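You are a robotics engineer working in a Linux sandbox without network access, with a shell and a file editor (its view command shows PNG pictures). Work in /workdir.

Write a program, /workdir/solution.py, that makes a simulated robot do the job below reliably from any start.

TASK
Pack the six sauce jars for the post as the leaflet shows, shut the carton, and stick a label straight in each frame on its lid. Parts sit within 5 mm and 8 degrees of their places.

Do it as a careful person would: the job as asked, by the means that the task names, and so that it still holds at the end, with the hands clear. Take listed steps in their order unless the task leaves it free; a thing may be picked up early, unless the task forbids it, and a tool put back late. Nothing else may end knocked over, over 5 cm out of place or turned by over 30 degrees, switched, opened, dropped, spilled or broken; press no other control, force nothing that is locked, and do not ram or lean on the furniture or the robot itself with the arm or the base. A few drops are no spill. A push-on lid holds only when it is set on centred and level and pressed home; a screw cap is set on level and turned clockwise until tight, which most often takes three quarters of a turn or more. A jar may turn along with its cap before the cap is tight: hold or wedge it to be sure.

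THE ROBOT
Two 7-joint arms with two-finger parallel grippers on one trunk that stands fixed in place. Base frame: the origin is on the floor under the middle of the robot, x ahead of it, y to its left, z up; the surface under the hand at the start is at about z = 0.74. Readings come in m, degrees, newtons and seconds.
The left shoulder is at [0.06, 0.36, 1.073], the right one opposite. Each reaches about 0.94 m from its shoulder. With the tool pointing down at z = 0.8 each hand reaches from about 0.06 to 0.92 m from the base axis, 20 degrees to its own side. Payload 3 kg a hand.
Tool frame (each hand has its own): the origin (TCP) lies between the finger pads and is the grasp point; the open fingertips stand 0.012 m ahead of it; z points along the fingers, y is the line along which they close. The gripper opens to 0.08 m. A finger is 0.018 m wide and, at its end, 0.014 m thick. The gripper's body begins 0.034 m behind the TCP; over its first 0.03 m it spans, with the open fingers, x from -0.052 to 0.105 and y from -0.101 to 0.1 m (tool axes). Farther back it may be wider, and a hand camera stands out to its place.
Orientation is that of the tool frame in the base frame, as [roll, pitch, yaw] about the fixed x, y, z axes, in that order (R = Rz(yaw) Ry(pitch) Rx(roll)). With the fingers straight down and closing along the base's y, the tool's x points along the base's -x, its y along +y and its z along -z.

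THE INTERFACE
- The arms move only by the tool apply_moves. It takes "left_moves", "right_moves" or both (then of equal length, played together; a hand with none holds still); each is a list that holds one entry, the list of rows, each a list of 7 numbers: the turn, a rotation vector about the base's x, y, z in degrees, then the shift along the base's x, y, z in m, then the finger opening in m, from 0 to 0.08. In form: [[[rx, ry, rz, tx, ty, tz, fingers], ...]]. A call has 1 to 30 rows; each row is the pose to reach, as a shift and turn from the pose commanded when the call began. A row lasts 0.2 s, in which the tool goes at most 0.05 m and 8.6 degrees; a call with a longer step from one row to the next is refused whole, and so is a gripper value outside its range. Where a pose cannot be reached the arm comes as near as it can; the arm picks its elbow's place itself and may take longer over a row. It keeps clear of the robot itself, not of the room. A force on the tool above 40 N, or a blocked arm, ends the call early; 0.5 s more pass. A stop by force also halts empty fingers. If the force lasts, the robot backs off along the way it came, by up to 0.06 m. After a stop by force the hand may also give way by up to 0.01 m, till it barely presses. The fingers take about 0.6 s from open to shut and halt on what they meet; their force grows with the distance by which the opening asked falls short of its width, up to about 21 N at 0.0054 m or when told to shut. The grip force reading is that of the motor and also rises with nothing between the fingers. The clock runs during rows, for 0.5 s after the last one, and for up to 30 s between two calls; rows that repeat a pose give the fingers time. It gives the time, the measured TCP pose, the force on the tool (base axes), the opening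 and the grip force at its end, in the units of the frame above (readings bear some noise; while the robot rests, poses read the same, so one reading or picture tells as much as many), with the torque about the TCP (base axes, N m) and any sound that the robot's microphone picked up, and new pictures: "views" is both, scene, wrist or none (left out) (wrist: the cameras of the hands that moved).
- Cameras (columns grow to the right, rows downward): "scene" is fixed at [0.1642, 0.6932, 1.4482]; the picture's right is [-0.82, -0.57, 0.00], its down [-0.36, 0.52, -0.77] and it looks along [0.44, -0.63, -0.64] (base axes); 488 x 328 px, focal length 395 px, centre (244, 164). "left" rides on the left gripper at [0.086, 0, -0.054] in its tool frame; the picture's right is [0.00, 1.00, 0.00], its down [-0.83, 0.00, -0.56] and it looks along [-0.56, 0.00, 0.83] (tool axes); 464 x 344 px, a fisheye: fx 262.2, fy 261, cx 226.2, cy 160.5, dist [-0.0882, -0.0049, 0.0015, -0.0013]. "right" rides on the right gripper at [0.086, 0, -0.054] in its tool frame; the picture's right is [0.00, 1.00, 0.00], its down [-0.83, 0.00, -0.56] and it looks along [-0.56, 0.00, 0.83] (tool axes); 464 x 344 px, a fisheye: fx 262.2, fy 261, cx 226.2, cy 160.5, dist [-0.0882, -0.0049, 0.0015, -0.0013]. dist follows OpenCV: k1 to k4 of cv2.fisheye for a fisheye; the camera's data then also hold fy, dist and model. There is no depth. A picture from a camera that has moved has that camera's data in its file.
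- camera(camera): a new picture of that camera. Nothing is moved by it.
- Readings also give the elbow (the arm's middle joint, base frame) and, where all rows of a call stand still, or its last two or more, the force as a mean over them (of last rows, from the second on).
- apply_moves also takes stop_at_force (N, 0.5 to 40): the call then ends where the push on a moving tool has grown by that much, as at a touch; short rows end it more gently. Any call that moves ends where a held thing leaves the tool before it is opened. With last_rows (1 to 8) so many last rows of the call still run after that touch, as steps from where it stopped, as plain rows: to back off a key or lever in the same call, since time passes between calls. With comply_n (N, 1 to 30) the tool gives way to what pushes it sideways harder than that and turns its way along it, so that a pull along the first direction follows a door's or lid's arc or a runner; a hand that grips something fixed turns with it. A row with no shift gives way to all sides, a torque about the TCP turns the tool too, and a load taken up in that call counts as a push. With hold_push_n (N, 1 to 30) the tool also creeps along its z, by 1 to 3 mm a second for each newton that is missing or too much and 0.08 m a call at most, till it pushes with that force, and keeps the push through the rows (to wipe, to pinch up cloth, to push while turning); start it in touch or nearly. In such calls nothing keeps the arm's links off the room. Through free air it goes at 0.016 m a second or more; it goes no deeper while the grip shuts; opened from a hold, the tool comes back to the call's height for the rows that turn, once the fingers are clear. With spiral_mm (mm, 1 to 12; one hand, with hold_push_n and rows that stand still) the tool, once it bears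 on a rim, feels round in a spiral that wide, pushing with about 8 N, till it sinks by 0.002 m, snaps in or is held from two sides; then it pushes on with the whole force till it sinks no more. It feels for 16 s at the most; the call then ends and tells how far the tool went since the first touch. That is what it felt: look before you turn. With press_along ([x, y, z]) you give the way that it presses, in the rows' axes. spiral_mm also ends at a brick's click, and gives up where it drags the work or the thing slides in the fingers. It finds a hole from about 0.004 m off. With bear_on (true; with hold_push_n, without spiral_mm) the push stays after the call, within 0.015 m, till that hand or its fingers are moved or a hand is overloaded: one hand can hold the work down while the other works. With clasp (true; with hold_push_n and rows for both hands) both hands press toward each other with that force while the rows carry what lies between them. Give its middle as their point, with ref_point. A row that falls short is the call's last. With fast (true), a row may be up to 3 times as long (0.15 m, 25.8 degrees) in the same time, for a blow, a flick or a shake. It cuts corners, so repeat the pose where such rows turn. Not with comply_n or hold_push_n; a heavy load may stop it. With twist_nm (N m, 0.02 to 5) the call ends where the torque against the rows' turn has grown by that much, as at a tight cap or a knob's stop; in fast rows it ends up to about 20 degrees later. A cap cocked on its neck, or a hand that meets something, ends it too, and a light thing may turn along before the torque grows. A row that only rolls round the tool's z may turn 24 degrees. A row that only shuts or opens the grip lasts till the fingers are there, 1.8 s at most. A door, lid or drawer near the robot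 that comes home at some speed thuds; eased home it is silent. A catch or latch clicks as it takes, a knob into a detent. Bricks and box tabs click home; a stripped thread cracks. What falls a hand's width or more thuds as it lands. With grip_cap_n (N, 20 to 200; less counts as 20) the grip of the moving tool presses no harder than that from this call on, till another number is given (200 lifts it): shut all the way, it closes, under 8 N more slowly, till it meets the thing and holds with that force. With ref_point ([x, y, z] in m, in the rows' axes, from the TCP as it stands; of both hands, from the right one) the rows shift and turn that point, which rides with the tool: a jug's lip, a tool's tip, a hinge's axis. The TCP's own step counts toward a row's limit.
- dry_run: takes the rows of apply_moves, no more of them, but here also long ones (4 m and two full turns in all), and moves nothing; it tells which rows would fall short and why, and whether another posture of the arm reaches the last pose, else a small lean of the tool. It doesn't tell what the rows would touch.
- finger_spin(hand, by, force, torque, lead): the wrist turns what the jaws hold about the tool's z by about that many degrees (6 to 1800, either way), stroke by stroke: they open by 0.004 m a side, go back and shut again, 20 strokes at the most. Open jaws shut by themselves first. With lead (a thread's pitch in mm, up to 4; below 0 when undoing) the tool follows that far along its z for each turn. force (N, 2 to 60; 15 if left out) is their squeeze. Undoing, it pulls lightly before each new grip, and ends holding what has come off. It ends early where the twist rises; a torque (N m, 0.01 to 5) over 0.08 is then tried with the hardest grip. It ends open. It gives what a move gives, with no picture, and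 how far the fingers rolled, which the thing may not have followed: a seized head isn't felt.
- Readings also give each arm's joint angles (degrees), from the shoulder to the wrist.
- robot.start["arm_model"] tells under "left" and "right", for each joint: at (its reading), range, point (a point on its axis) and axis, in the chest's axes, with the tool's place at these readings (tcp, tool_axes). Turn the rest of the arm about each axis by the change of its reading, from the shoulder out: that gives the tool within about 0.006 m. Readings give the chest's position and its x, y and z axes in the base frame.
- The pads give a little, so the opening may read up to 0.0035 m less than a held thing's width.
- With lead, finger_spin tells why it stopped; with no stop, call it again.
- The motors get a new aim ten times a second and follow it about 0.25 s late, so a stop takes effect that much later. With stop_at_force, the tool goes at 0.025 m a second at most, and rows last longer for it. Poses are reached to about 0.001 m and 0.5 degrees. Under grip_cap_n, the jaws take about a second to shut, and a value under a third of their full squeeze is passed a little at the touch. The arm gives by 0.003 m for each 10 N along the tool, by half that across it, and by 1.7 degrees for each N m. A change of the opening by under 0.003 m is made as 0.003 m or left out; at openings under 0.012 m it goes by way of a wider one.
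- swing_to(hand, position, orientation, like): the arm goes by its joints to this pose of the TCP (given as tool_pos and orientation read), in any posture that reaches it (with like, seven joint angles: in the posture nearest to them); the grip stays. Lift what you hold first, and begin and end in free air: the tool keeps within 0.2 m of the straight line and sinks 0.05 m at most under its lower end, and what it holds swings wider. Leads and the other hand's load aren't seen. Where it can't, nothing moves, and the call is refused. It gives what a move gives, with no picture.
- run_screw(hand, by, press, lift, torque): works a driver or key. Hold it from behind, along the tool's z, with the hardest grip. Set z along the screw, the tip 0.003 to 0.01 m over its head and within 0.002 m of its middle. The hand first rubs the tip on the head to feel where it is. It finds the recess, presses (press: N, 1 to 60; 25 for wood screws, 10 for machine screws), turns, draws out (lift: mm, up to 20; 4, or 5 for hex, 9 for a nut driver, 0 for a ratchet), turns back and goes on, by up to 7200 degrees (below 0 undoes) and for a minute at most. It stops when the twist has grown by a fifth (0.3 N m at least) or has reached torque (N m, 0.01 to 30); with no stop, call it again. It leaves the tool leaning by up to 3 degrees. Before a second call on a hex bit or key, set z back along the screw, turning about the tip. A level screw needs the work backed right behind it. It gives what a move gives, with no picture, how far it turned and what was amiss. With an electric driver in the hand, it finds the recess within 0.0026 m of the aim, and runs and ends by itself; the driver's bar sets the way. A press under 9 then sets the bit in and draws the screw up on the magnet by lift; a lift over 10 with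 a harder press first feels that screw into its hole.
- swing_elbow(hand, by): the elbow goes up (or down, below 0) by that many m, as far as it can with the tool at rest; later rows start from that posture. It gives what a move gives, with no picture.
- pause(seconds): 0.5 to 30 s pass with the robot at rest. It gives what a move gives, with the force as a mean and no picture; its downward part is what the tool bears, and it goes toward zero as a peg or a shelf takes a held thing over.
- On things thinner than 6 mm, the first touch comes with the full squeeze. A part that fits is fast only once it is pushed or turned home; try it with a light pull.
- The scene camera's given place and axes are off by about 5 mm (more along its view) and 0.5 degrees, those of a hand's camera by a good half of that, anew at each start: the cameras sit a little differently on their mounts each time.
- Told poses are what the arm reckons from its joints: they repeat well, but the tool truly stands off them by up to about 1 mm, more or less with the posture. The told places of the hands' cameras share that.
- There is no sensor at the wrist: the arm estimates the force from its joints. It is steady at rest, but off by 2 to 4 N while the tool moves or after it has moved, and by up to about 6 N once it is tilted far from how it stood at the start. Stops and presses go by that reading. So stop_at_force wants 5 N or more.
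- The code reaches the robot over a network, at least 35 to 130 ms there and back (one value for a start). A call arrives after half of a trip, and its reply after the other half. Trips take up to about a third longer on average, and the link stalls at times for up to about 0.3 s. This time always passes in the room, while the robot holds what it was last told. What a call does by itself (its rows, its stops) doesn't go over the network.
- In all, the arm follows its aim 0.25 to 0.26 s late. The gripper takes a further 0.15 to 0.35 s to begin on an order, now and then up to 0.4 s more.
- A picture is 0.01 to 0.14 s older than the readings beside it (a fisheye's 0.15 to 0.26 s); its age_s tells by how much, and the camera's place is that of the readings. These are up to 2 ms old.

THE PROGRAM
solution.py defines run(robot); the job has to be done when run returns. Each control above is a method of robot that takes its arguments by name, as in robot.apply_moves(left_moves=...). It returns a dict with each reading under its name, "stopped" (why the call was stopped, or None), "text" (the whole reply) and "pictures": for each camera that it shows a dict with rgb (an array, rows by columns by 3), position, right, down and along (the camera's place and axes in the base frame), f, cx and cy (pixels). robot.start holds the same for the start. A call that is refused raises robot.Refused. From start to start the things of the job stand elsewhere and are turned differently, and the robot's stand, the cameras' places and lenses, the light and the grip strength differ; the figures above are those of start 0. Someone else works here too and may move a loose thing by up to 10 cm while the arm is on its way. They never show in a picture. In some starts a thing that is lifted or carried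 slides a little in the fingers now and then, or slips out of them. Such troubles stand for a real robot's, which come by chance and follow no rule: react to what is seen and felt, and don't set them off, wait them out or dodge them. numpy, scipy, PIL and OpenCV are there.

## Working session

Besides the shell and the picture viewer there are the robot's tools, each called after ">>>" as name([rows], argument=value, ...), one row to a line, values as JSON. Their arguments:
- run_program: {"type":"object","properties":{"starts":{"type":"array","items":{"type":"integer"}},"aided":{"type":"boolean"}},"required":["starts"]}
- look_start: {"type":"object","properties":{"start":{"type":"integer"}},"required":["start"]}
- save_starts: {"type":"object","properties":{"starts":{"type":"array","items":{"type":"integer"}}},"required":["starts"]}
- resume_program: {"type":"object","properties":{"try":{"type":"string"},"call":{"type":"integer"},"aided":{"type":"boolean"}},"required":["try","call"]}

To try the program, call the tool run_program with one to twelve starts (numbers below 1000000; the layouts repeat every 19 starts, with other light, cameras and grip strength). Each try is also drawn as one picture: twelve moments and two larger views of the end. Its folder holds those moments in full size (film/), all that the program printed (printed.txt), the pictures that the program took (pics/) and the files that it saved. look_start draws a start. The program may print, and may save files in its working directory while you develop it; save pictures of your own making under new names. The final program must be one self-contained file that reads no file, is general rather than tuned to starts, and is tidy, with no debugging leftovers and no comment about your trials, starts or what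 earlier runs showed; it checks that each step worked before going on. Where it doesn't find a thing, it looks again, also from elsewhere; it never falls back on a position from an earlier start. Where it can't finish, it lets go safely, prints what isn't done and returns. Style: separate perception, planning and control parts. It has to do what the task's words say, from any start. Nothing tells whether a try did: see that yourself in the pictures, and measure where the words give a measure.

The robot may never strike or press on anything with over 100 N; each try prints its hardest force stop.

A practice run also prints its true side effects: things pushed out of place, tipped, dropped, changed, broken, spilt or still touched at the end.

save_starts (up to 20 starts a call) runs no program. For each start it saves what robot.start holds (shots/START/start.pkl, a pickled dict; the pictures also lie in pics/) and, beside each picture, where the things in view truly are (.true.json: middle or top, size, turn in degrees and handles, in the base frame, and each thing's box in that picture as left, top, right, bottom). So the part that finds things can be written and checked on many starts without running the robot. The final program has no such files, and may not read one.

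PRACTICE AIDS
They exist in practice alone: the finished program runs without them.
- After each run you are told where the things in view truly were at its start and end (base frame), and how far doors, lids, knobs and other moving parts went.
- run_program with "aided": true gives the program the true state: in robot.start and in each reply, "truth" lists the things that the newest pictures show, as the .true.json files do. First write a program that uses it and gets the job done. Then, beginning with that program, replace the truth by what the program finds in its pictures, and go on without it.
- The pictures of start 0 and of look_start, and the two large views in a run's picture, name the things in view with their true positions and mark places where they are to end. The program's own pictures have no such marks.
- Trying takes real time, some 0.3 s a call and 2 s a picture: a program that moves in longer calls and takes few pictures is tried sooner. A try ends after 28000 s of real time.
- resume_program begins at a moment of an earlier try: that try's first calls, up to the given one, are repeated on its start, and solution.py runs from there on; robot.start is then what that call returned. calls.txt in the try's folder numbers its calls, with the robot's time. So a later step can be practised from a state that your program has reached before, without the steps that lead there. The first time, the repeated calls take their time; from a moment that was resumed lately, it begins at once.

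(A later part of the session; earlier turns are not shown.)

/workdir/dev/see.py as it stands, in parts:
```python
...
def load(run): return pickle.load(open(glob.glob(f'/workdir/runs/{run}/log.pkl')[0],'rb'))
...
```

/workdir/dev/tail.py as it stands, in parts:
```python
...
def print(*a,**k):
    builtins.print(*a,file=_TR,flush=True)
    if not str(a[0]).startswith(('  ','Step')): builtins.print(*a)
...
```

```bash
cd /workdir; sed -n 250,520p dev/p5_job.py; cat dev/tail.py dev/xf.py dev/build.sh dev/ed.py
```

```text
        self.pick(part, goal)

    def carry(self, seat, watched):
        """Bring the held part high over its seat; returns its turn there."""
        arm = self.hands.use(self.hands.loaded.side)
        turned = self.best_turn(raised(seat.pose, HANDLING[arm.load.shape].drop))
        tops = [apply(thing.pose, thing.shape.tops)[:, 2].max() for thing in self.bench.packed]
        over = raised(seat.pose @ turned, max([*tops, BENCH + 0.064]) + 0.016 - seat.pose[2, 3])
        self.hands.travel(arm, over @ inverse(arm.grip))
        if watched:
            self.hands.post_watcher()
        return turned

    def aim(self, seat, watched):
        """Bring the held part right over the mouth of its seat, by pictures that show both; returns its turn."""
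        turned, arm = self.carry(seat, watched), self.hands.busy
        part, way = arm.load, HANDLING[arm.load.shape]
        for attempt in range(8):
            views = self.hands.locate_parcel()
            if not self.bench.fit_held(part, seat.base, views, arm.pose, arm.pinch):
                raise Setback(f"the {part.shape.name} cannot be seen over its place")
            arm.grip = inverse(arm.pose) @ part.pose
            over = raised(seat.pose @ turned, way.mouth + 0.006)
            aside, high, lean = misfit(part.shape, part.pose, over)
            if aside < way.play * (1 + attempt / 4) and high < 4 * MM and lean < 2:
                return turned
            tool = over @ inverse(arm.grip)
            if aside > 15 * MM:
                turned = self.carry(seat, watched)
            elif not arm.move(raised(tool, max(high, 0) / 2), tool, pace=SLOW, guard=7):
                break
        raise Setback(f"the {part.shape.name} cannot be lined up with its place")

    def insert(self, seat, watched):
        """Lower the held part till it is home, let go and rise."""
        turned, arm = self.aim(seat, watched), self.hands.busy
        part, way = arm.load, HANDLING[arm.load.shape]
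        path = [seat.pose @ step @ turned @ inverse(arm.grip) for step in way_in(part.shape)]
        arm.move(*path, pace=CREEP, guard=way.push)
        if 2.5 * MM < arm.pose[2, 3] - path[-1][2, 3] < way.snug:
            arm.move(path[-1], pace=CREEP, guard=2 * way.push)
        short = arm.pose[2, 3] - path[-1][2, 3]
        if short > 5 * MM:
            arm.move(raised(arm.pose, way.mouth + 0.012 - short), pace=SLOW)
            raise Setback(f"the {part.shape.name} does not go in")
        arm.let_go(way.release)
        arm.move(raised(arm.aim, 0.06), pace=RISE)

    def sits(self, part, seat):
        """Whether a part that left the fingers sits in its seat; in doubt, it is looked at from the sides too."""
        if flat_distance(part.pose, seat.pose) > 0.03:
            return False
        turned = turn(Z, 180 * (part.pose[:3, 0] @ seat.pose[:3, 0] < 0))
        views = self.hands.views()
        for swing in (None, -50, 50):
            if swing is not None:
                views += self.hands.view_of(seat.pose[:3, 3] + 0.04 * Z, 0.22, swing)
            part.pose = seat.pose @ turned
            seen = self.bench.fit_seated(part, seat.base, views)
            aside, high, lean = misfit(part.shape, part.pose, seat.pose @ turned)
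            if seen and aside < 4 * MM and high < 4 * MM and lean < 6:
                part.pose = upright(*part.place[:2], seat.pose[2, 3], yaw_of(part.pose))
                return True
        return False

    def pack_one(self, shape, seats):
        """Put a part in the first of the free seats; returns the seat in which it is then seen."""
        hands, self.failed = self.hands, []
        for attempt in range(2 * TRIES):
            if attempt > 1 and self.chosen:
                self.failed.append(self.chosen)
            with hands.recovering():
                if hands.loaded and attempt % 3 == 2:
                    hands.put_back()
                if not hands.loaded:
                    goal = raised(seats[0].pose, HANDLING[shape].drop)
                    part = self.next_part(shape, goal)
                    self.fetch(part, goal)
                self.insert(seats[0], HANDLING[shape].watched or attempt > 0)
            with hands.recovering():
                if not hands.loaded:
                    seat = min(seats, key=lambda seat: flat_distance(seat.pose, part.pose))
                    if self.sits(part, seat):
                        self.bench.mark_packed(part)
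                        return seat
                    hands.locate(part)
        raise Unfinished(f"the {shape.name} could not be put in its place")

    def pack(self, shape, seats):
        while seats:
            filled = self.pack_one(shape, seats)
            seats = [seat for seat in seats if seat is not filled]


# ---------------------------------------------------------------------------
# Control 4: sticking labels
# ---------------------------------------------------------------------------

PINCHED_LABEL = 0.0002, 0.002       # the range of the opening's reading while a label is held


class Labeller:
    def __init__(self, hands):
        self.hands, self.bench = hands, hands.bench

    def approach(self, label, frame):
        """Bring a hand over the label's tab; returns the moves that it is to make."""
        others = [thing for thing in self.bench.things if thing.shape not in (FEEDER, ADDRESS, FRAGILE)]
        for _ in range(TRIES):
            moves = plan_label(label, frame.pose, others)
            if moves is None:
                raise Unfinished(f"no hand can reach the {label.shape.name}")
            arm, before = self.hands.use(moves.side), label.pose
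            self.hands.travel(arm, label.pose @ moves.under_tab(0, moves.JAW, 14, 50), moves.JAW * MM)
            if self.hands.locate(label) and flat_distance(before, label.pose) < 6 * MM:
                return moves
        raise Setback(f"the {label.shape.name} does not stay in one place")

    def pinch_tab(self, label, moves):
        """Bend the tab up with the lower finger and shut the fingers on it; returns whether they hold it."""
        arm, bend = self.hands.busy, moves.slope - 10

        def under(*how):
            return label.pose @ moves.under_tab(*how)

        way_under = [under(0, moves.JAW, back, up) for back, up in ((14, 45), (14, 0), (2, 0))]
        if not arm.move(*way_under, pace=SLOW, guard=7):
            return False
        arm.move(*(under(angle, moves.JAW) for angle in np.arange(10, bend + 1, 5)), pace=(0.003, 2))
        for gap in np.linspace(moves.JAW, 0, 8)[1:]:
            arm.set_fingers(gap * MM, under(moves.slope - 10 * gap / moves.JAW, gap))
        arm.set_fingers(0.0)
        return arm.take(label, moves.grip, PINCHED_LABEL)

    def peel(self, label, frame):
        """Take a label off the feeder; returns the moves for laying it."""
        moves = self.approach(label, frame)
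        arm, start = self.hands.busy, label.pose
        if not self.pinch_tab(label, moves):
            arm.set_fingers(max(arm.asked, 0.014))
            arm.move(shift(*(-0.025 * start[:3, 1])) @ arm.aim, pace=SLOW)
            raise Setback(f"the fingers did not get hold of the {label.shape.name}")
        arm.move(*(start @ moves.peeled(angle) for angle in np.arange(10, moves.slope + 1, 5)),
                 start @ moves.peeled(moves.slope, 30), pace=PEEL)
        return moves.for_laying()

    def aim(self, frame, moves):
        """Bring the held label over its frame; returns the change of the tool's poses that makes up for any slide."""
        arm = self.hands.use(self.hands.loaded.side)
        label, before = arm.load, frame.pose
        self.hands.travel(arm, frame.pose @ moves.hanging())
        self.hands.post_watcher()
        views = self.hands.locate_parcel()
        if flat_distance(before, frame.pose) > 15 * MM:
            raise Setback("the parcel has been moved")
        self.bench.fit_held(label, frame.base, views, arm.pose, arm.pinch, (0, -4, -8, 4, 8))
        arm.grip = inverse(arm.pose) @ label.pose
        return arm.pinch @ inverse(arm.grip)

    def lay(self, frame, moves):
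        """Set the label's far end down and roll the rest onto the lid, up to the tab."""
        slide, arm = self.aim(frame, moves), self.hands.busy
        arm.move(frame.pose @ moves.peeled(moves.slope, 16) @ slide, pace=CARRY)
        arm.move(*(frame.pose @ moves.peeled(angle) @ slide for angle in np.arange(moves.slope, 14, -7)), pace=PEEL)
        arm.move(frame.pose @ moves.laid(slide) @ slide, pace=(0.001, 1), guard=7)

    def let_go(self, frame, moves):
        """The tab sticks to the lower finger. The upper one holds the label down while that one pulls free."""
        arm = self.hands.busy
        label, pressed = arm.load, inverse(frame.pose) @ arm.pose
        rocked = frame.pose @ moves.rocked(pressed, arm.grip)
        arm.unload()
        arm.move(arm.aim)
        for gap in (8, moves.PARTED):
            arm.set_fingers(gap * MM, frame.pose @ moves.parted(pressed, gap))
        arm.move(rocked, raised(rocked, -6 * MM), pace=CREEP, guard=7)
        arm.move(raised(arm.aim, -1.5 * MM), pace=CREEP)
        for _ in range(5):
            arm.set_fingers(arm.asked + 4 * MM, arm.aim @ moves.opened_by(4))
        arm.move(raised(arm.pose, 0.09), pace=RISE)
        arm.set_fingers(0.0)
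        if arm.take(label, arm.pinch, PINCHED_LABEL):
            raise Setback(f"the {label.shape.name} stuck to the fingers")

    def press_on(self, label, frame, moves):
        """Press each third of a laid label down with the fingertips; returns whether it is then seen in its frame.

        They skim from the far end to the tab, which may still stand up and is thereby folded over.
        """
        hands, arm = self.hands, self.hands.arms[moves.side]
        if arm is not hands.busy:
            hands.travel(hands.use(moves.side), frame.pose @ moves.dab(0, 90), 0.0)
        hands.locate_parcel()
        arm.move(*(frame.pose @ moves.dab(1, height) for height in (45, 10)), pace=CARRY, opening=0.0)
        for third in (1, 0, -1):
            arm.move(frame.pose @ moves.dab(third, 4), pace=SLOW, guard=10)
            arm.move(frame.pose @ moves.dab(third, -6), pace=CREEP, guard=10)
            arm.move(frame.pose @ moves.dab(third, 4), pace=CREEP)
        arm.move(frame.pose @ moves.dab(-1, 30), frame.pose @ moves.dab(0, 60), pace=RISE)
        views = hands.locate_parcel()
        label.pose = frame.pose
        seen = self.bench.confirm(label, views)
        error = inverse(frame.pose) @ label.pose
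        return seen and np.linalg.norm(error[:2, 3]) < 5 * MM and abs(yaw_of(error)) < 8

    def stick(self, shape, frame):
        """Returns whether the label is seen straight in its frame."""
        hands, label = self.hands, self.bench.one(shape)
        for _ in range(TRIES):
            with hands.recovering():
                if not hands.loaded:
                    moves = self.peel(label, frame)
                self.lay(frame, moves)
                self.let_go(frame, moves)
            if not hands.loaded and flat_distance(label.pose, frame.pose) < 0.04:
                break
        else:
            raise Unfinished(f"the {shape.name} could not be brought to its frame")
        straight = False
        for _ in range(2):
            with hands.recovering():
                straight = straight or self.press_on(label, frame, moves)
        self.bench.mark_packed(label)
        return straight


# ---------------------------------------------------------------------------
# The job
# ---------------------------------------------------------------------------

def leaflet_steps(hands, flaws):
    """Does the job; yields the name of each step before it begins."""
    bench, packer, labeller = hands.bench, Packer(hands), Labeller(hands)
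    yield "finding the things"
    hands.take_stock()
    for side in reversed(SIDES):
        hands.calibrate(side)
    for step, shape, offsets in (("the foam pad", PAD, [PAD_SEAT]), ("the long divider", LONG, [LONG_SEAT]),
                                 ("the short dividers", SHORT, SHORT_SEATS), ("the net sleeves", SLEEVE, CELL_SEATS)):
        yield step
        packer.pack(shape, [Seat(bench.parcel, offset) for offset in offsets])
    yield "the jars"
    packer.pack(JAR, [Seat(thing, np.eye(4)) for thing in bench.packed if thing.shape is SLEEVE])
    yield "the lid"
    packer.pack(LID, [Seat(bench.parcel, LID_SEAT)])
    for shape, offset in LABEL_FRAMES:
        yield f"the {shape.name}"
        if not labeller.stick(shape, Seat(bench.parcel, offset)):
            flaws.append(f"the {shape.name} is not seen straight in its frame")


def run(robot):
    hands, step, flaws = Hands(robot, Bench()), None, []
    try:
        for step in leaflet_steps(hands, flaws):
            print(f"Step: {step}.")
    except (Setback, Unfinished) as trouble:
        flaws.append(f"{step} and what follows, as {trouble}")
    hands.withdraw()
    print(f"Not done: {'; '.join(flaws)}." if flaws else "The parcel is packed, shut and labelled.")


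# ---- development logging ----
import pickle, time, sys, warnings
warnings.simplefilter('ignore')
import builtins
_TR=open('trace.txt','w')
def print(*a,**k):
    builtins.print(*a,file=_TR,flush=True)
    if not str(a[0]).startswith(('  ','Step')): builtins.print(*a)
_LOG=[]; _T={'t':0.0,'truth':{}}
def _desc(T):
    e=Rotation.from_matrix(T[:3,:3]).as_euler('xyz',degrees=True)
    return '[%.1f %.1f %.1f | %.1f %.1f %.1f]'%(*(T[:3,3]*1000),*e)
def _caller(n=2):
    f=sys._getframe(n); out=[]
    while f and len(out)<3:
        if not f.f_code.co_name.startswith(('_','<')): out.append(f.f_code.co_name)
        f=f.f_back
    return '<'.join(out)
_play0=Arm._play
def _play(self,poses,openings,**kw):
    rb=self.robot; box={}
    class R:
        Refused=rb.Refused
        def apply_moves(s,**k):
            box['r']=rb.apply_moves(**k); _T['n']=_T.get('n',0)+1; return box['r']
    self.robot=R()
    try: _play0(self,poses,openings,**kw)
    finally:
        self.robot=rb
        if 'r' in box:
            r=box['r']; s=self.side; _T['t']=r['t']
            extra=[l[:170] for l in r['text'].split('\n') if l and not l.startswith(('left_','right_','t:','chest','stops so far','truth','left joints allow','right joints allow'))]
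            print(f"  #{_T['n']} t{r['t']} {s[0]} {_caller()} n{len(poses)} {_desc(self.pose)} e{np.round((self.pose[:3,3]-poses[-1][:3,3])*1000,1).tolist()} F{r[s+'_wrist_force']} op{self.opening} gf{self.squeeze} el{np.round(r[s+'_elbow'],2).tolist()} {extra or ''}")
Arm._play=_play
_look0=Arm.look
def _look(self):
    r=self.robot.camera(camera=self.side); _T['n']=_T.get('n',0)+1
    v=View(r['pictures'][self.side],self.pose,self.opening,self.mount); v.index=len(_LOG)
    P=_T.get('packer')
    _LOG.append((_caller(),self.side,r['pictures'][self.side],self.pose,self.opening,self.mount.pose.copy(),[(t.shape.name,t.pose.copy(),None if not t.held_look else np.abs(t.look.points[:,1]).max()/np.abs(t.shape.points[:,1]).max()) for t in P.bench.things],r.get('truth')))
    if r.get('truth'): _T['truth']=r['truth']
    print(f"  #{_T['n']} PIC {v.index} {self.side[0]} {_caller()}")
    return v
Arm.look=_look
def _true(thing):
    name={'carton':'jar carton','lid':'carton lid'}.get(thing.shape.name,thing.shape.name)
    c=[t for t in _T['truth'] or [] if t['name']==name and 'centre' in t and len(thing.shape.tops)]
    if not c: return ''
    mid=apply(thing.pose,[0,0,{'lid':0.051}.get(thing.shape.name,thing.shape.tops[:,2].max()/2)])
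    t=min(c,key=lambda t:np.linalg.norm(np.array(t['centre'])-mid))
    return ' TRUE-est %s yaw %.1f'%(np.round((np.array(t['centre'])-mid)*1000,1).tolist(),wrap(t.get('yaw',0)-yaw_of(thing.pose),180) if thing.shape.period else 0)
def _wrap(name):
    f=getattr(Bench,name)
    def g(self,thing,*a,**k):
        before=thing.pose.copy(); r=f(self,thing,*a,**k)
        if _caller().startswith('review') and r and flat_distance(before,thing.pose)<0.005: return r
        for t in [thing]+([a[0]] if name=='fit_pair' else []):
            print(f"    {name} {t.shape.name} -> {r} sup {t.support:.2f}/{t.marks_seen} {_desc(t.pose)}"+(f" moved {_desc(inverse(before)@t.pose)}" if t is thing else '')+_true(t))
        return r
    setattr(Bench,name,g)
for _n in ('confirm','search','fit_pair'): _wrap(_n)
_misfit0=misfit
def misfit(shape,pose,wanted):
    r=_misfit0(shape,pose,wanted); print(f"    misfit {shape.name} {_caller()} aside {r[0]*1000:.1f} high {r[1]*1000:.1f} lean {r[2]:.1f} {_desc(inverse(wanted)@pose)}"); return r
_init0=Hands.__init__
def _init(self,*a): _init0(self,*a); _T['packer']=self
Hands.__init__=_init
_cal0=Hands.calibrate
def _cal(self,side):
    if side=='right':
        for t in self.bench.things: print('    stock',t.shape.name,f'{t.support:.2f}',_desc(t.pose))
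    _cal0(self,side); print('    mount',side,_desc(self.arms[side].mount.pose),self.bench.one(PAD).support)
Hands.calibrate=_cal
def _state(P):
    th=P.bench.things
    return dict(things=[(t.shape.name,t.pose,t.level) for t in th],packed={th.index(t):o for t,o in P.bench.packed.items()},spots=P.bench.spots,
                arms={s:(a.mount.pose,a.aim,a.asked) for s,a in P.arms.items()},busy=P.busy.side)
_STATES={}
def _mark(cls,name):
    f=getattr(cls,name)
    def g(self,*a,**k):
        _STATES[_T.get('n',0)]=(name,a[0].name,_state(self.hands)); print(f"  STATE after call {_T.get('n',0)}: {name} {a[0].name}")
        return f(self,*a,**k)
    setattr(cls,name,g)
_mark(Packer,'pack_one'); _mark(Labeller,'stick')
_held0=Bench.fit_held
def _held(self,thing,base,views,tool,pinch,*a):
    r=_held0(self,thing,base,views,tool,pinch,*a); print(f"    slide {thing.shape.name} {_desc(inverse(tool)@thing.pose@inverse(pinch))}"); return r
Bench.fit_held=_held
_run0=run
def run(robot):
    np.set_printoptions(legacy='1.25',suppress=True)
    try: _run0(robot)
    except Exception:
        import traceback; print(traceback.format_exc()[-900:])
    finally: pickle.dump(_LOG,open('log.pkl','wb')); pickle.dump(_STATES,open('states.pkl','wb')); print('cpu',time.process_time())

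# fault injection for practice: topple one sleeve and two jars
_CNT={}
_fetch0=Packer.fetch
def _fetch(self,part,goal):
    _fetch0(self,part,goal)
    k=_CNT[part.shape]=_CNT.get(part.shape,0)+1
    if (part.shape is SLEEVE and k==2) or (part.shape is JAR and k in (1,5)):
        arm=self.hands.busy; print('  INJECT',part.shape.name)
        up=raised(arm.aim,0.065 if part.shape is JAR else 0.085)
        arm.move(up,pace=CARRY)
        ang=36 if part.shape is JAR else 55
        opts=[upright(*up[:3,3],a)@turn(Y,ang)@DOWN for a in range(0,360,30)]
        O=Obstacles(self.bench.besides(part))
        best=min(opts,key=lambda p:strain(arm.side,[p],arm.columns(),O)+abs(roll_of(arm.side,p)-roll_of(arm.side,up))/300)
        arm.move(raised(up,0.03),raised(best,0.03),best,pace=CARRY)
        arm.set_fingers(0.08); arm.robot.pause(seconds=2); _T['n']+=1
        self.bench.note_fall(part,arm.source); arm.unload()
        arm.move(raised(best,0.03),raised(up,0.03),pace=CARRY)
        raise Setback('INJECTED drop')
Packer.fetch=_fetch
#!/bin/bash
cd /workdir
cat dev/p0_geom.py dev/p1_view.py dev/p2_things.py dev/p2b_bench.py dev/p3_plan.py dev/p4_control.py dev/p5_job.py > tmp/sol.py
for f in "$@"; do cat dev/$f.py >> tmp/sol.py; done
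python3 -c "compile(open('tmp/sol.py').read(),'s','exec')" && cp tmp/sol.py solution.py && wc -l solution.py
def sub(f,a,b,n=1):
    s=open(f).read(); assert s.count(a)>=1,(f,a)
    if n==1: assert s.count(a)==1,(f,a,s.count(a))
    open(f,'w').write(s.replace(a,b))
G='dev/p0_geom.py'; V='dev/p1_view.py'; T='dev/p2_things.py'; B='dev/p2b_bench.py'; P='dev/p3_plan.py'; C='dev/p4_control.py'; J='dev/p5_job.py'

def between(f,a,b,new):
    s=open(f).read(); assert s.count(a)==1,(f,a,s.count(a)); i=s.index(a); j=s.index(b,i) if b else len(s); open(f,'w').write(s[:i]+new+s[j:])
```

View /workdir/tmp/a.png

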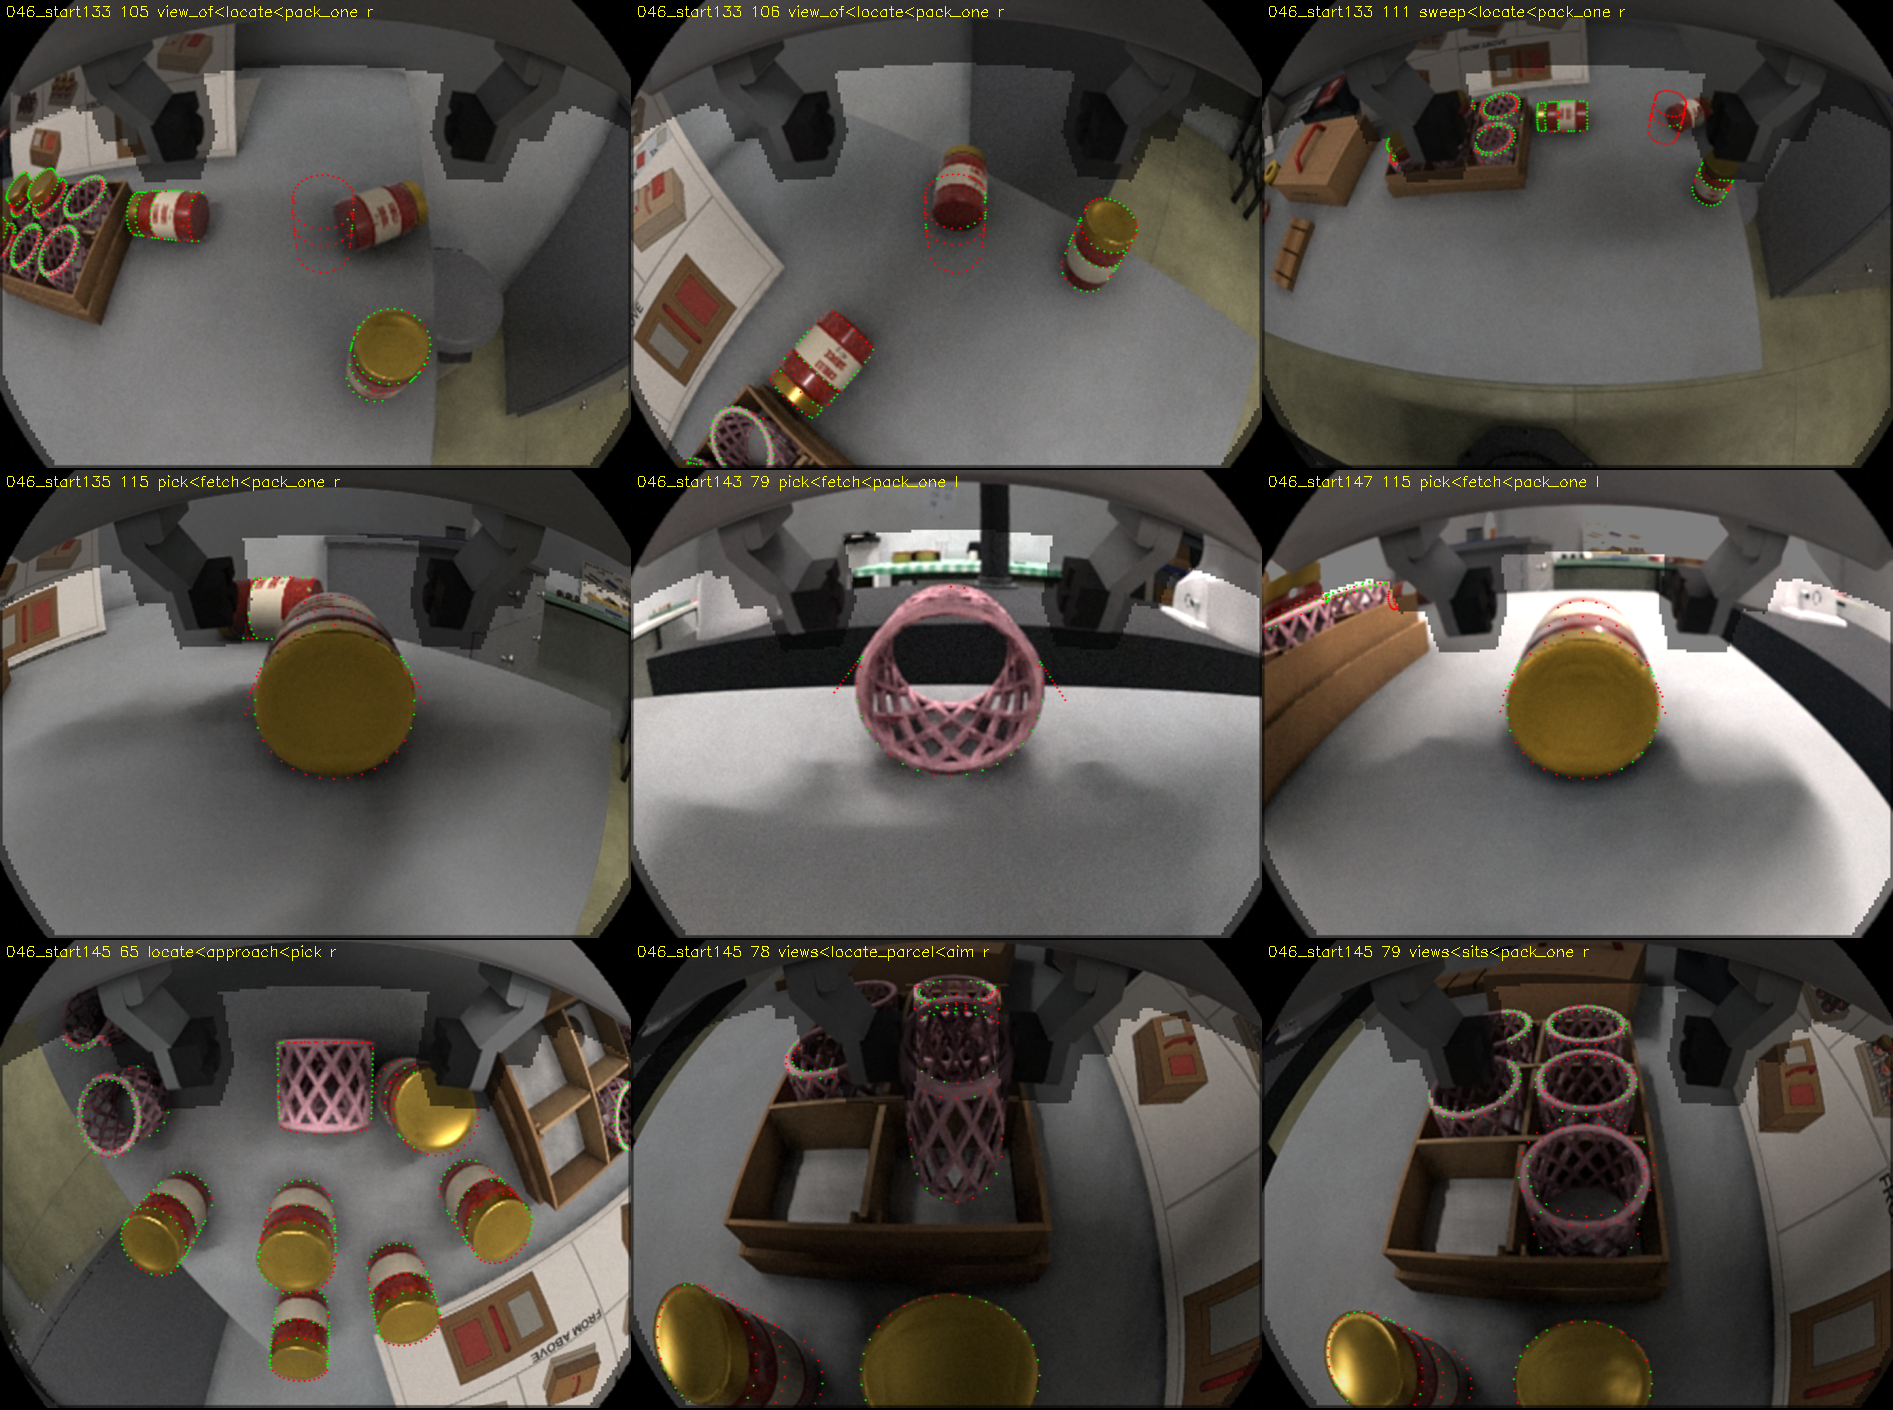

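```bash
cd /workdir; ls runs | tail -30; cat dev/see2.py dev/see.py dev/t19.py dev/tr.sh dev/ev.sh
```

```text
037_start56
038_start5
039_start5
040_start100
040_start102
040_start103
040_start104
040_start107
040_start108
040_start109
040_start111
040_start113
040_start115
040_start116
040_start118
041_start118
042_start118
043_start113
044_start113
045_start111
046_start133
046_start135
046_start136
046_start138
046_start139
046_start141
046_start143
046_start145
046_start147
046_start150
# see2.py scale RUN:idx[-+] ...
exec(open('dev/see.py').read().split("if __name__")[0])
sc=float(sys.argv[1]); ims=[]; C={}
for a in sys.argv[2:]:
    run,a=a.split(':'); run=run if '_' in run else '046_start'+run
    L=C.setdefault(run,None) or load(run); C[run]=L
    i=int(a.rstrip('+-')); v=view_at(L,i); ths=[] if a.endswith('-') else things_at(L,min(i+a.count('+'),len(L)-1))
    im=draw(v,[t for t in ths if len(t.shape.points) and t.shape in (JAR,SLEEVE)],ths,scale=2,crop=False)
    im=cv2.resize(im,None,fx=sc/2,fy=sc/2,interpolation=cv2.INTER_AREA)
    cv2.putText(im,f'{run} {i} {L[i][0]} {L[i][1][0]}',(5,16),0,0.5,(0,255,255),1); ims.append(im)
sheet(ims,'tmp/a.png',1900)
# see.py RUN scale idx...  draws the believed things (as of the next picture when idx ends with +) on logged pictures
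exec(open('dev/sv.py').read())
SH={s.name:s for s in (CARTON,PAD,RACK,SLEEVE,JAR,LID,FEEDER,LEAFLET,LONG,SHORT,FRAGILE,ADDRESS)}
def load(run): return pickle.load(open(glob.glob(f'/workdir/runs/{run}/log.pkl')[0],'rb'))
def view_at(L,i):
    n,side,p,T,o,m,ths,tr=L[i]; M=Correction(MOUNT_SPREAD); M.pose=m; return View(p,T,o,M)
def things_at(L,i):
    out=[]
    for n,p,*f in L[i][6]:
        out.append(Thing(SH[n],p.copy()))
        if f and f[0]: out[-1].held_look=SH[n].squeezed(f[0]*(SH[n].soft_width or 1)*MM)
    return out
if __name__=='__main__' and sys.argv[0].endswith('see.py'):
    L=load(sys.argv[1]); sc=float(sys.argv[2]); ims=[]
    for a in sys.argv[3:]:
        i=int(a.rstrip('+-')); v=view_at(L,i); ths=[] if a.endswith('-') else things_at(L,min(i+a.count('+'),len(L)-1))
        im=draw(v,[t for t in ths if len(t.shape.points) and t.shape not in (RACK,FEEDER)],ths,scale=2,crop=False)
        im=cv2.resize(im,None,fx=sc/2,fy=sc/2,interpolation=cv2.INTER_AREA)
        cv2.putText(im,f'{i} {L[i][0]} {L[i][1][0]}',(5,16),0,0.5,(0,255,255),1); ims.append(im)
    sheet(ims,'tmp/a.png',1900)
exec(open('dev/see.py').read().split("if __name__")[0])
import warnings,time; warnings.simplefilter('ignore')
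L=load('040_start111')
for idx in ([56],[57],[58],[59],[57,58,59],[60,61,62,63,64,65]):
    vs=[view_at(L,i) for i in idx]; B=Bench(); B.things=things_at(L,idx[0]); B.parcel=B.one(CARTON)
    th=min(B.loose(SLEEVE),key=lambda t:np.linalg.norm(t.place-(0.5877,0.1595,0.754))); th.level=0.74
    out=[]
    for yaw in (17,62,107,152,197,287):
        t=Thing(SLEEVE,upright(0.495,-0.004,0.74,yaw)@SLEEVE.fallen.guesses[0])
        fit([t],vs,in_own_axes(ON_BENCH,t.pose),B.besides(th))
        ax=t.pose[:3,2]; c=apply(t.pose,[0,0,0.024])
        out.append('%d->%.0f (%.0f,%.0f) %.2f/%d'%(yaw,np.degrees(np.arctan2(ax[1],ax[0])),c[0]*1e3,c[1]*1e3,t.support,t.marks_seen))
    print(idx,' | '.join(out))
    t0=time.time(); r=B.search(th,vs,0.22 if len(idx)<6 else 1.0); ax=th.pose[:3,2]
    print('    search',r,apply(th.pose,[0,0,0.024]),np.degrees(np.arctan2(ax[1],ax[0])).round(),th.support,th.marks_seen,round(time.time()-t0,1))
#!/bin/bash
# tr.sh RUN FROM TO : trace lines from call FROM to call TO, shortened
awk -v a=$2 -v b=$3 '{ if (match($0,/^  #[0-9]+/)) n=substr($0,4,RLENGTH-3)+0; if (n>=a && n<=b) print }' /workdir/runs/$1/trace.txt | sed -E 's/ el\[[^]]*\]//; s/, /,/g; s/^ +//; s/<pack(<steps)?//; s/move<//; s/move_fingers<//; s/-0\.0([] ,])/0\1/g; s/([[ ,])0\.0([] ,])/\10\2/g; s/-?1(79\.[7-9]|80\.0) /180 /; s/ -> None//; s/foam pad/pad/; s/ divider//; s/net sleeve/sleeve/; s/sauce jar/jar/' | grep -v "^#[0-9]* PIC.* watch" | cut -c1-${4:-190}
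#!/bin/bash
# ev.sh RUN PATTERN before after [width] [max]
grep -m${6:-9} -B$3 -A$4 "$2" /workdir/runs/$1/trace.txt | sed -E 's/ el\[[^]]*\]//; s/, /,/g; s/^ +//; s/move<//; s/-0\.0([] ,])/0\1/g; s/([[ ,])0\.0([] ,])/\10\2/g; s/-?1(79\.[7-9]|80\.0) /180 /; s/foam pad/pad/; s/ divider//; s/net sleeve/sleeve/; s/sauce jar/jar/; s/out of reach,approached as far as the arm can/OOR/; s/the commanded pose is now the measured one//' | cut -c1-${5:-230}
```

```bash
cd /workdir; python3 - <<'E'
import pickle,numpy as np
s=pickle.load(open('shots/0/start.pkl','rb'))
m=s['arm_model']
for k,v in m.items():
    print(k)
    if isinstance(v,dict):
        for a,b in v.items(): print('  ',a,b)
    else: print(v)
print([k for k in s])
E
cat dev/e8.py; grep -l "dry" runs/*/printed.txt | head; 
```

```text
left
   at [20.69, 4.33, 4.81, 111.13, -0.41, 64.5, 25.82]
   range [[-164.0, 164.0], [-99.0, 99.0], [-164.0, 164.0], [6.0, 174.0], [-164.0, 164.0], [-33.0, 179.0], [-209.0, 119.0]]
   point [[0.06, 0.36, 0.0], [0.06, 0.36, 0.0], [0.0823, 0.3516, 0.3151], [0.1566, 0.3161, 0.3089], [0.5013, 0.1511, 0.2184], [0.5013, 0.1511, 0.2184], [0.5807, 0.113, 0.1114]]
   axis [[0.0, 0.0, -1.0], [0.3533, 0.9355, 0.0], [-0.0706, 0.0267, -0.9971], [0.4304, 0.9026, -0.0063], [-0.8139, 0.3911, 0.4297], [0.4331, 0.9013, 0.0001], [-0.0008, 0.0003, 1.0]]
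   slides [False, False, False, False, False, False, False]
   tcp [0.5808, 0.1129, 0.0114]
   tool_axes [[-1.0, -0.0027, -0.0008], [-0.0027, 1.0, -0.0003], [0.0008, -0.0003, -1.0]]
right
   at [0.52, -10.3, 2.17, 144.02, 0.54, 46.18, 2.25]
   range [[-164.0, 164.0], [-99.0, 99.0], [-164.0, 164.0], [6.0, 174.0], [-164.0, 164.0], [-33.0, 179.0], [-209.0, 119.0]]
   point [[0.06, -0.36, 0.0], [0.06, -0.36, 0.0], [0.0035, -0.3605, 0.3109], [0.0846, -0.3567, 0.3256], [0.4188, -0.3425, 0.1199], [0.4188, -0.3425, 0.1199], [0.5069, -0.339, 0.013]]
   axis [[0.0, 0.0, 1.0], [-0.0091, 1.0, 0.0], [-0.1789, -0.0016, 0.9839], [-0.0464, 0.9989, -0.0068], [0.7222, 0.0289, -0.6911], [-0.0399, 0.9992, 0.0], [0.0017, 0.0001, -1.0]]
   slides [False, False, False, False, False, False, False]
   tcp [0.5071, -0.339, -0.087]
   tool_axes [[-1.0, -0.0006, -0.0017], [-0.0006, 1.0, 0.0001], [0.0017, 0.0001, -1.0]]
['stopped', 'text', 't', 'left_tool_pos', 'left_orientation', 'left_wrist_force', 'left_wrist_torque', 'left_opening', 'left_gripper_force', 'left_joint angles', 'left_elbow', 'right_tool_pos', 'right_orientation', 'right_wrist_force', 'right_wrist_torque', 'right_opening', 'right_gripper_force', 'right_joint angles', 'right_elbow', 'chest position', 'chest axes', 'pictures', 'arm_model']
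def run(robot):
    np.set_printoptions(suppress=True,precision=2)
    R=Arm(robot,'right'); S=SHOULDER['right']; out=[]
    def dry(*Ts):
        rows=[[*map(float,Rotation.from_matrix(T[:3,:3]@R.pose[:3,:3].T).as_rotvec(degrees=True)),*map(float,T[:3,3]-R.pose[:3,3]),0.08] for T in Ts]
        return robot.dry_run(right_moves=[rows])
    R.move(tool_pose([0.45,-0.25,0.93],20),hold=2)
    first=True
    for az in (35,0):
      for d in (0.18,0.21,0.24,0.28,0.78,0.80,0.82):
        for z in (0.79,0.90):
            p=S+d*np.array([np.cos(np.radians(az)),np.sin(np.radians(az)),0]); p[2]=z
            r=dry(tool_pose([p[0],p[1],0.92],az),tool_pose(p,az))
            if first: print({k:v for k,v in r.items() if k!='pictures'}); first=False
            if az==35 or d<0.3: print(az,d,z,r['text'][:230].replace('\n',' '))
    for d in (0.26,0.22):
      for yaw in (35,100,-30):
        p=S+d*np.array([np.cos(np.radians(35)),np.sin(np.radians(35)),0]); p[2]=0.9
        R.move(tool_pose(p,yaw),hold=3); print(R.reply['right_joint angles'])
        p[2]=0.84; R.move(tool_pose(p,yaw),hold=3); print(R.reply['right_joint angles'])
    R.move(tool_pose([0.45,-0.25,0.93],20),hold=2); print(R.reply['right_joint angles']); print(R.reply['text'])
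```

```bash
cd /workdir; for r in runs/046_*; do echo == $r; grep -h "out of reach" $r/trace.txt | sed -E 's/ F\[[^]]*\]//; s/, /,/g; s/out of reach,approached as far as the arm can/OOR/; s/the commanded pose is now the measured one//' | cut -c1-330 | head -5; done
```

```text
== runs/046_start133
== runs/046_start135
  #425 t1131.8 r move<travel<set_down n30 [456.8 -57.4 837.3 | -128.9 -29.8 -42.0] e[11.3,-28.4,-0.7] op0.0433 gf41.9 el[-0.12,-0.08,1.07] ["right hand OOR: row 18 (row 18: the arm would meet the robot's body; short by 0.003 m and 6.0 degrees)"]
Setback: a pose was out of reach.
  #433 t1150.9 r move<travel<set_down n18 [491.9 -143.5 884.6 | -179.1 19.2 158.9] e[-4.8,10.2,73.3] op0.0431 gf41.8 el[0.21,-0.21,1.32] ['right hand OOR: row 8 (row 8: joint 5,6 at its end (1 is at the shoulder); short by 0.003 m and 5.0 degrees)']
Setback: a pose was out of reach.
  #436 t1155.4 r move<back_off<recovering n4 [490.4 -144.7 896.6 | -179.9 20.0 158.7] e[-0.6,-0.9,-6.6] op0.0431 gf41.8 el[0.2,-0.21,1.33] ['right hand OOR: row 2 (row 2: joint 5,6 at its end (1 is at the shoulder); short by 0.007 m and 1.0 degrees)']
== runs/046_start136
  #152 t308.0 r move<pack_one<g n15 [494.1 -180.9 920.9 | -165.0 -48.4 -20.4] e[-0.7,-0.7,30.5] op0.0301 gf36.3 el[0.07,-0.13,1.31] ['right hand OOR: row 8 (row 8: joint 6 at its end (1 is at the shoulder); short by 0.001 m and 5.0 degrees)']
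Setback: a pose was out of reach.
  #364 t828.6 l move<travel<set_down n30 [444.4 55.7 837.9 | 139.2 -37.2 28.2] e[0.1,1.1,-0.1] op0.043 gf36.2 el[-0.12,0.09,1.08] ["left hand OOR: row 29 (row 29: the arm would meet the robot's body; short by 0.0 m and 5.0 degrees)"]
  #365 t829.4 l move<travel<set_down n8 [444.3 55.5 837.9 | 139.2 -37.1 28.2] e[-1.2,2.1,-0.1] op0.043 gf35.9 el[-0.12,0.09,1.08] ["left hand OOR: row 1 (row 1: the arm would meet the robot's body; short by 0.001 m and 15.0 degrees)"]
  #366 t830.4 l move<set_down<fetch n30 [444.3 55.5 837.9 | 139.2 -37.1 28.2] e[-1.2,2.1,50.9] op0.043 gf35.3 el[-0.12,0.09,1.08] ["left hand OOR: row 2 (row 2: the arm would meet the robot's body; short by 0.003 m and 3.0 degrees)"]
== runs/046_start138
  #63 t130.2 r move<travel<post_watcher n26 [422.5 -51.6 1040.3 | 178.8 34.4 -152.4] e[85.6,-28.3,102.5] op0.0799 gf0.1 el[-0.08,-0.23,1.34] ['right hand OOR: row 16 (row 16: the arm would meet the other arm; short by 0.029 m and 3.0 degrees)']
== runs/046_start139
== runs/046_start141
  #387 t869.5 r move<travel<set_down n14 [592.1 74.5 854.6 | -138.4 -38.8 -28.2] e[29.6,-40.1,16.6] op0.0436 gf23.5 el[0.18,-0.09,1.22] ['right hand OOR: row 3 (row 3: joint 6 at its end (1 is at the shoulder); short by 0.006 m and 5.0 degrees)']
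Setback: a pose was out of reach.
  #406 t940.1 r move<travel<set_down n14 [591.2 76.4 854.3 | -138.9 -39.6 -27.4] e[28.7,-38.2,16.3] op0.0436 gf23.9 el[0.18,-0.09,1.22] ['right hand OOR: row 3 (row 3: joint 6 at its end (1 is at the shoulder); short by 0.005 m and 4.0 degrees)']
Setback: a pose was out of reach.
  #429 t1025.6 l move<travel<set_down n27 [610.8 48.3 854.2 | 129.8 -12.3 66.6] e[48.3,-66.3,16.2] op0.0428 gf24.2 el[0.19,0.12,1.25] ['left hand OOR: row 7 (row 7: joint 6 at its end (1 is at the shoulder); short by 0.005 m and 5.0 degrees)']
== runs/046_start143
  #462 t1111.2 l move<travel<set_down n18 [410.5 -66.0 838.9 | 133.8 -23.3 44.0] e[-28.9,-0.8,0.9] op0.0432 gf27.0 el[-0.0,0.07,1.22] ['left hand OOR: row 4 (row 4: joint 6 at its end (1 is at the shoulder); short by 0.002 m and 4.0 degrees)']
Setback: a pose was out of reach.
  #481 t1182.5 l move<travel<set_down n18 [411.4 -69.9 839.6 | 134.0 -25.8 42.1] e[-28.0,-4.7,1.6] op0.043 gf27.4 el[-0.0,0.07,1.21] ['left hand OOR: row 5 (row 5: joint 6 at its end (1 is at the shoulder); short by 0.003 m and 6.0 degrees)']
Setback: a pose was out of reach.
  #503 t1260.5 r move<travel<set_down n30 [377.0 -74.9 838.2 | -148.9 20.0 -99.0] e[-21.1,-3.2,0.2] op0.043 gf27.4 el[0.08,-0.15,1.32] ['right hand OOR: row 21 (row 21: joint 6 at its end (1 is at the shoulder); short by 0.002 m and 4.0 degrees)']
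== runs/046_start145
== runs/046_start147
  #393 t929.3 l move<travel<set_down n30 [327.2 -62.5 838.0 | 137.7 -18.5 15.8] e[12.7,39.5,-0.0] op0.0421 gf39.2 el[-0.13,0.13,1.2] ["left hand OOR: row 24 (row 24: the arm would meet the robot's body; short by 0.008 m and 7.0 degrees)"]
Setback: a pose was out of reach.
  #450 t1108.0 r move<travel<set_down n22 [615.6 -266.5 838.3 | 179.4 -65.4 0.2] e[1.0,-4.8,0.3] op0.0433 gf38.9 el[0.26,-0.36,1.33] ['right hand OOR: row 20 (row 20: joint 5 at its end (1 is at the shoulder); short by 0.005 m and 7.0 degrees)']
Setback: a pose was out of reach.
  #474 t1210.8 r move<travel<set_down n22 [615.7 -266.4 838.5 | 180.0 -65.3 -0.6] e[1.1,-4.7,0.5] op0.0429 gf39.1 el[0.26,-0.36,1.33] ['right hand OOR: row 20 (row 20: joint 5 at its end (1 is at the shoulder); short by 0.005 m and 7.0 degrees)']
== runs/046_start150
```

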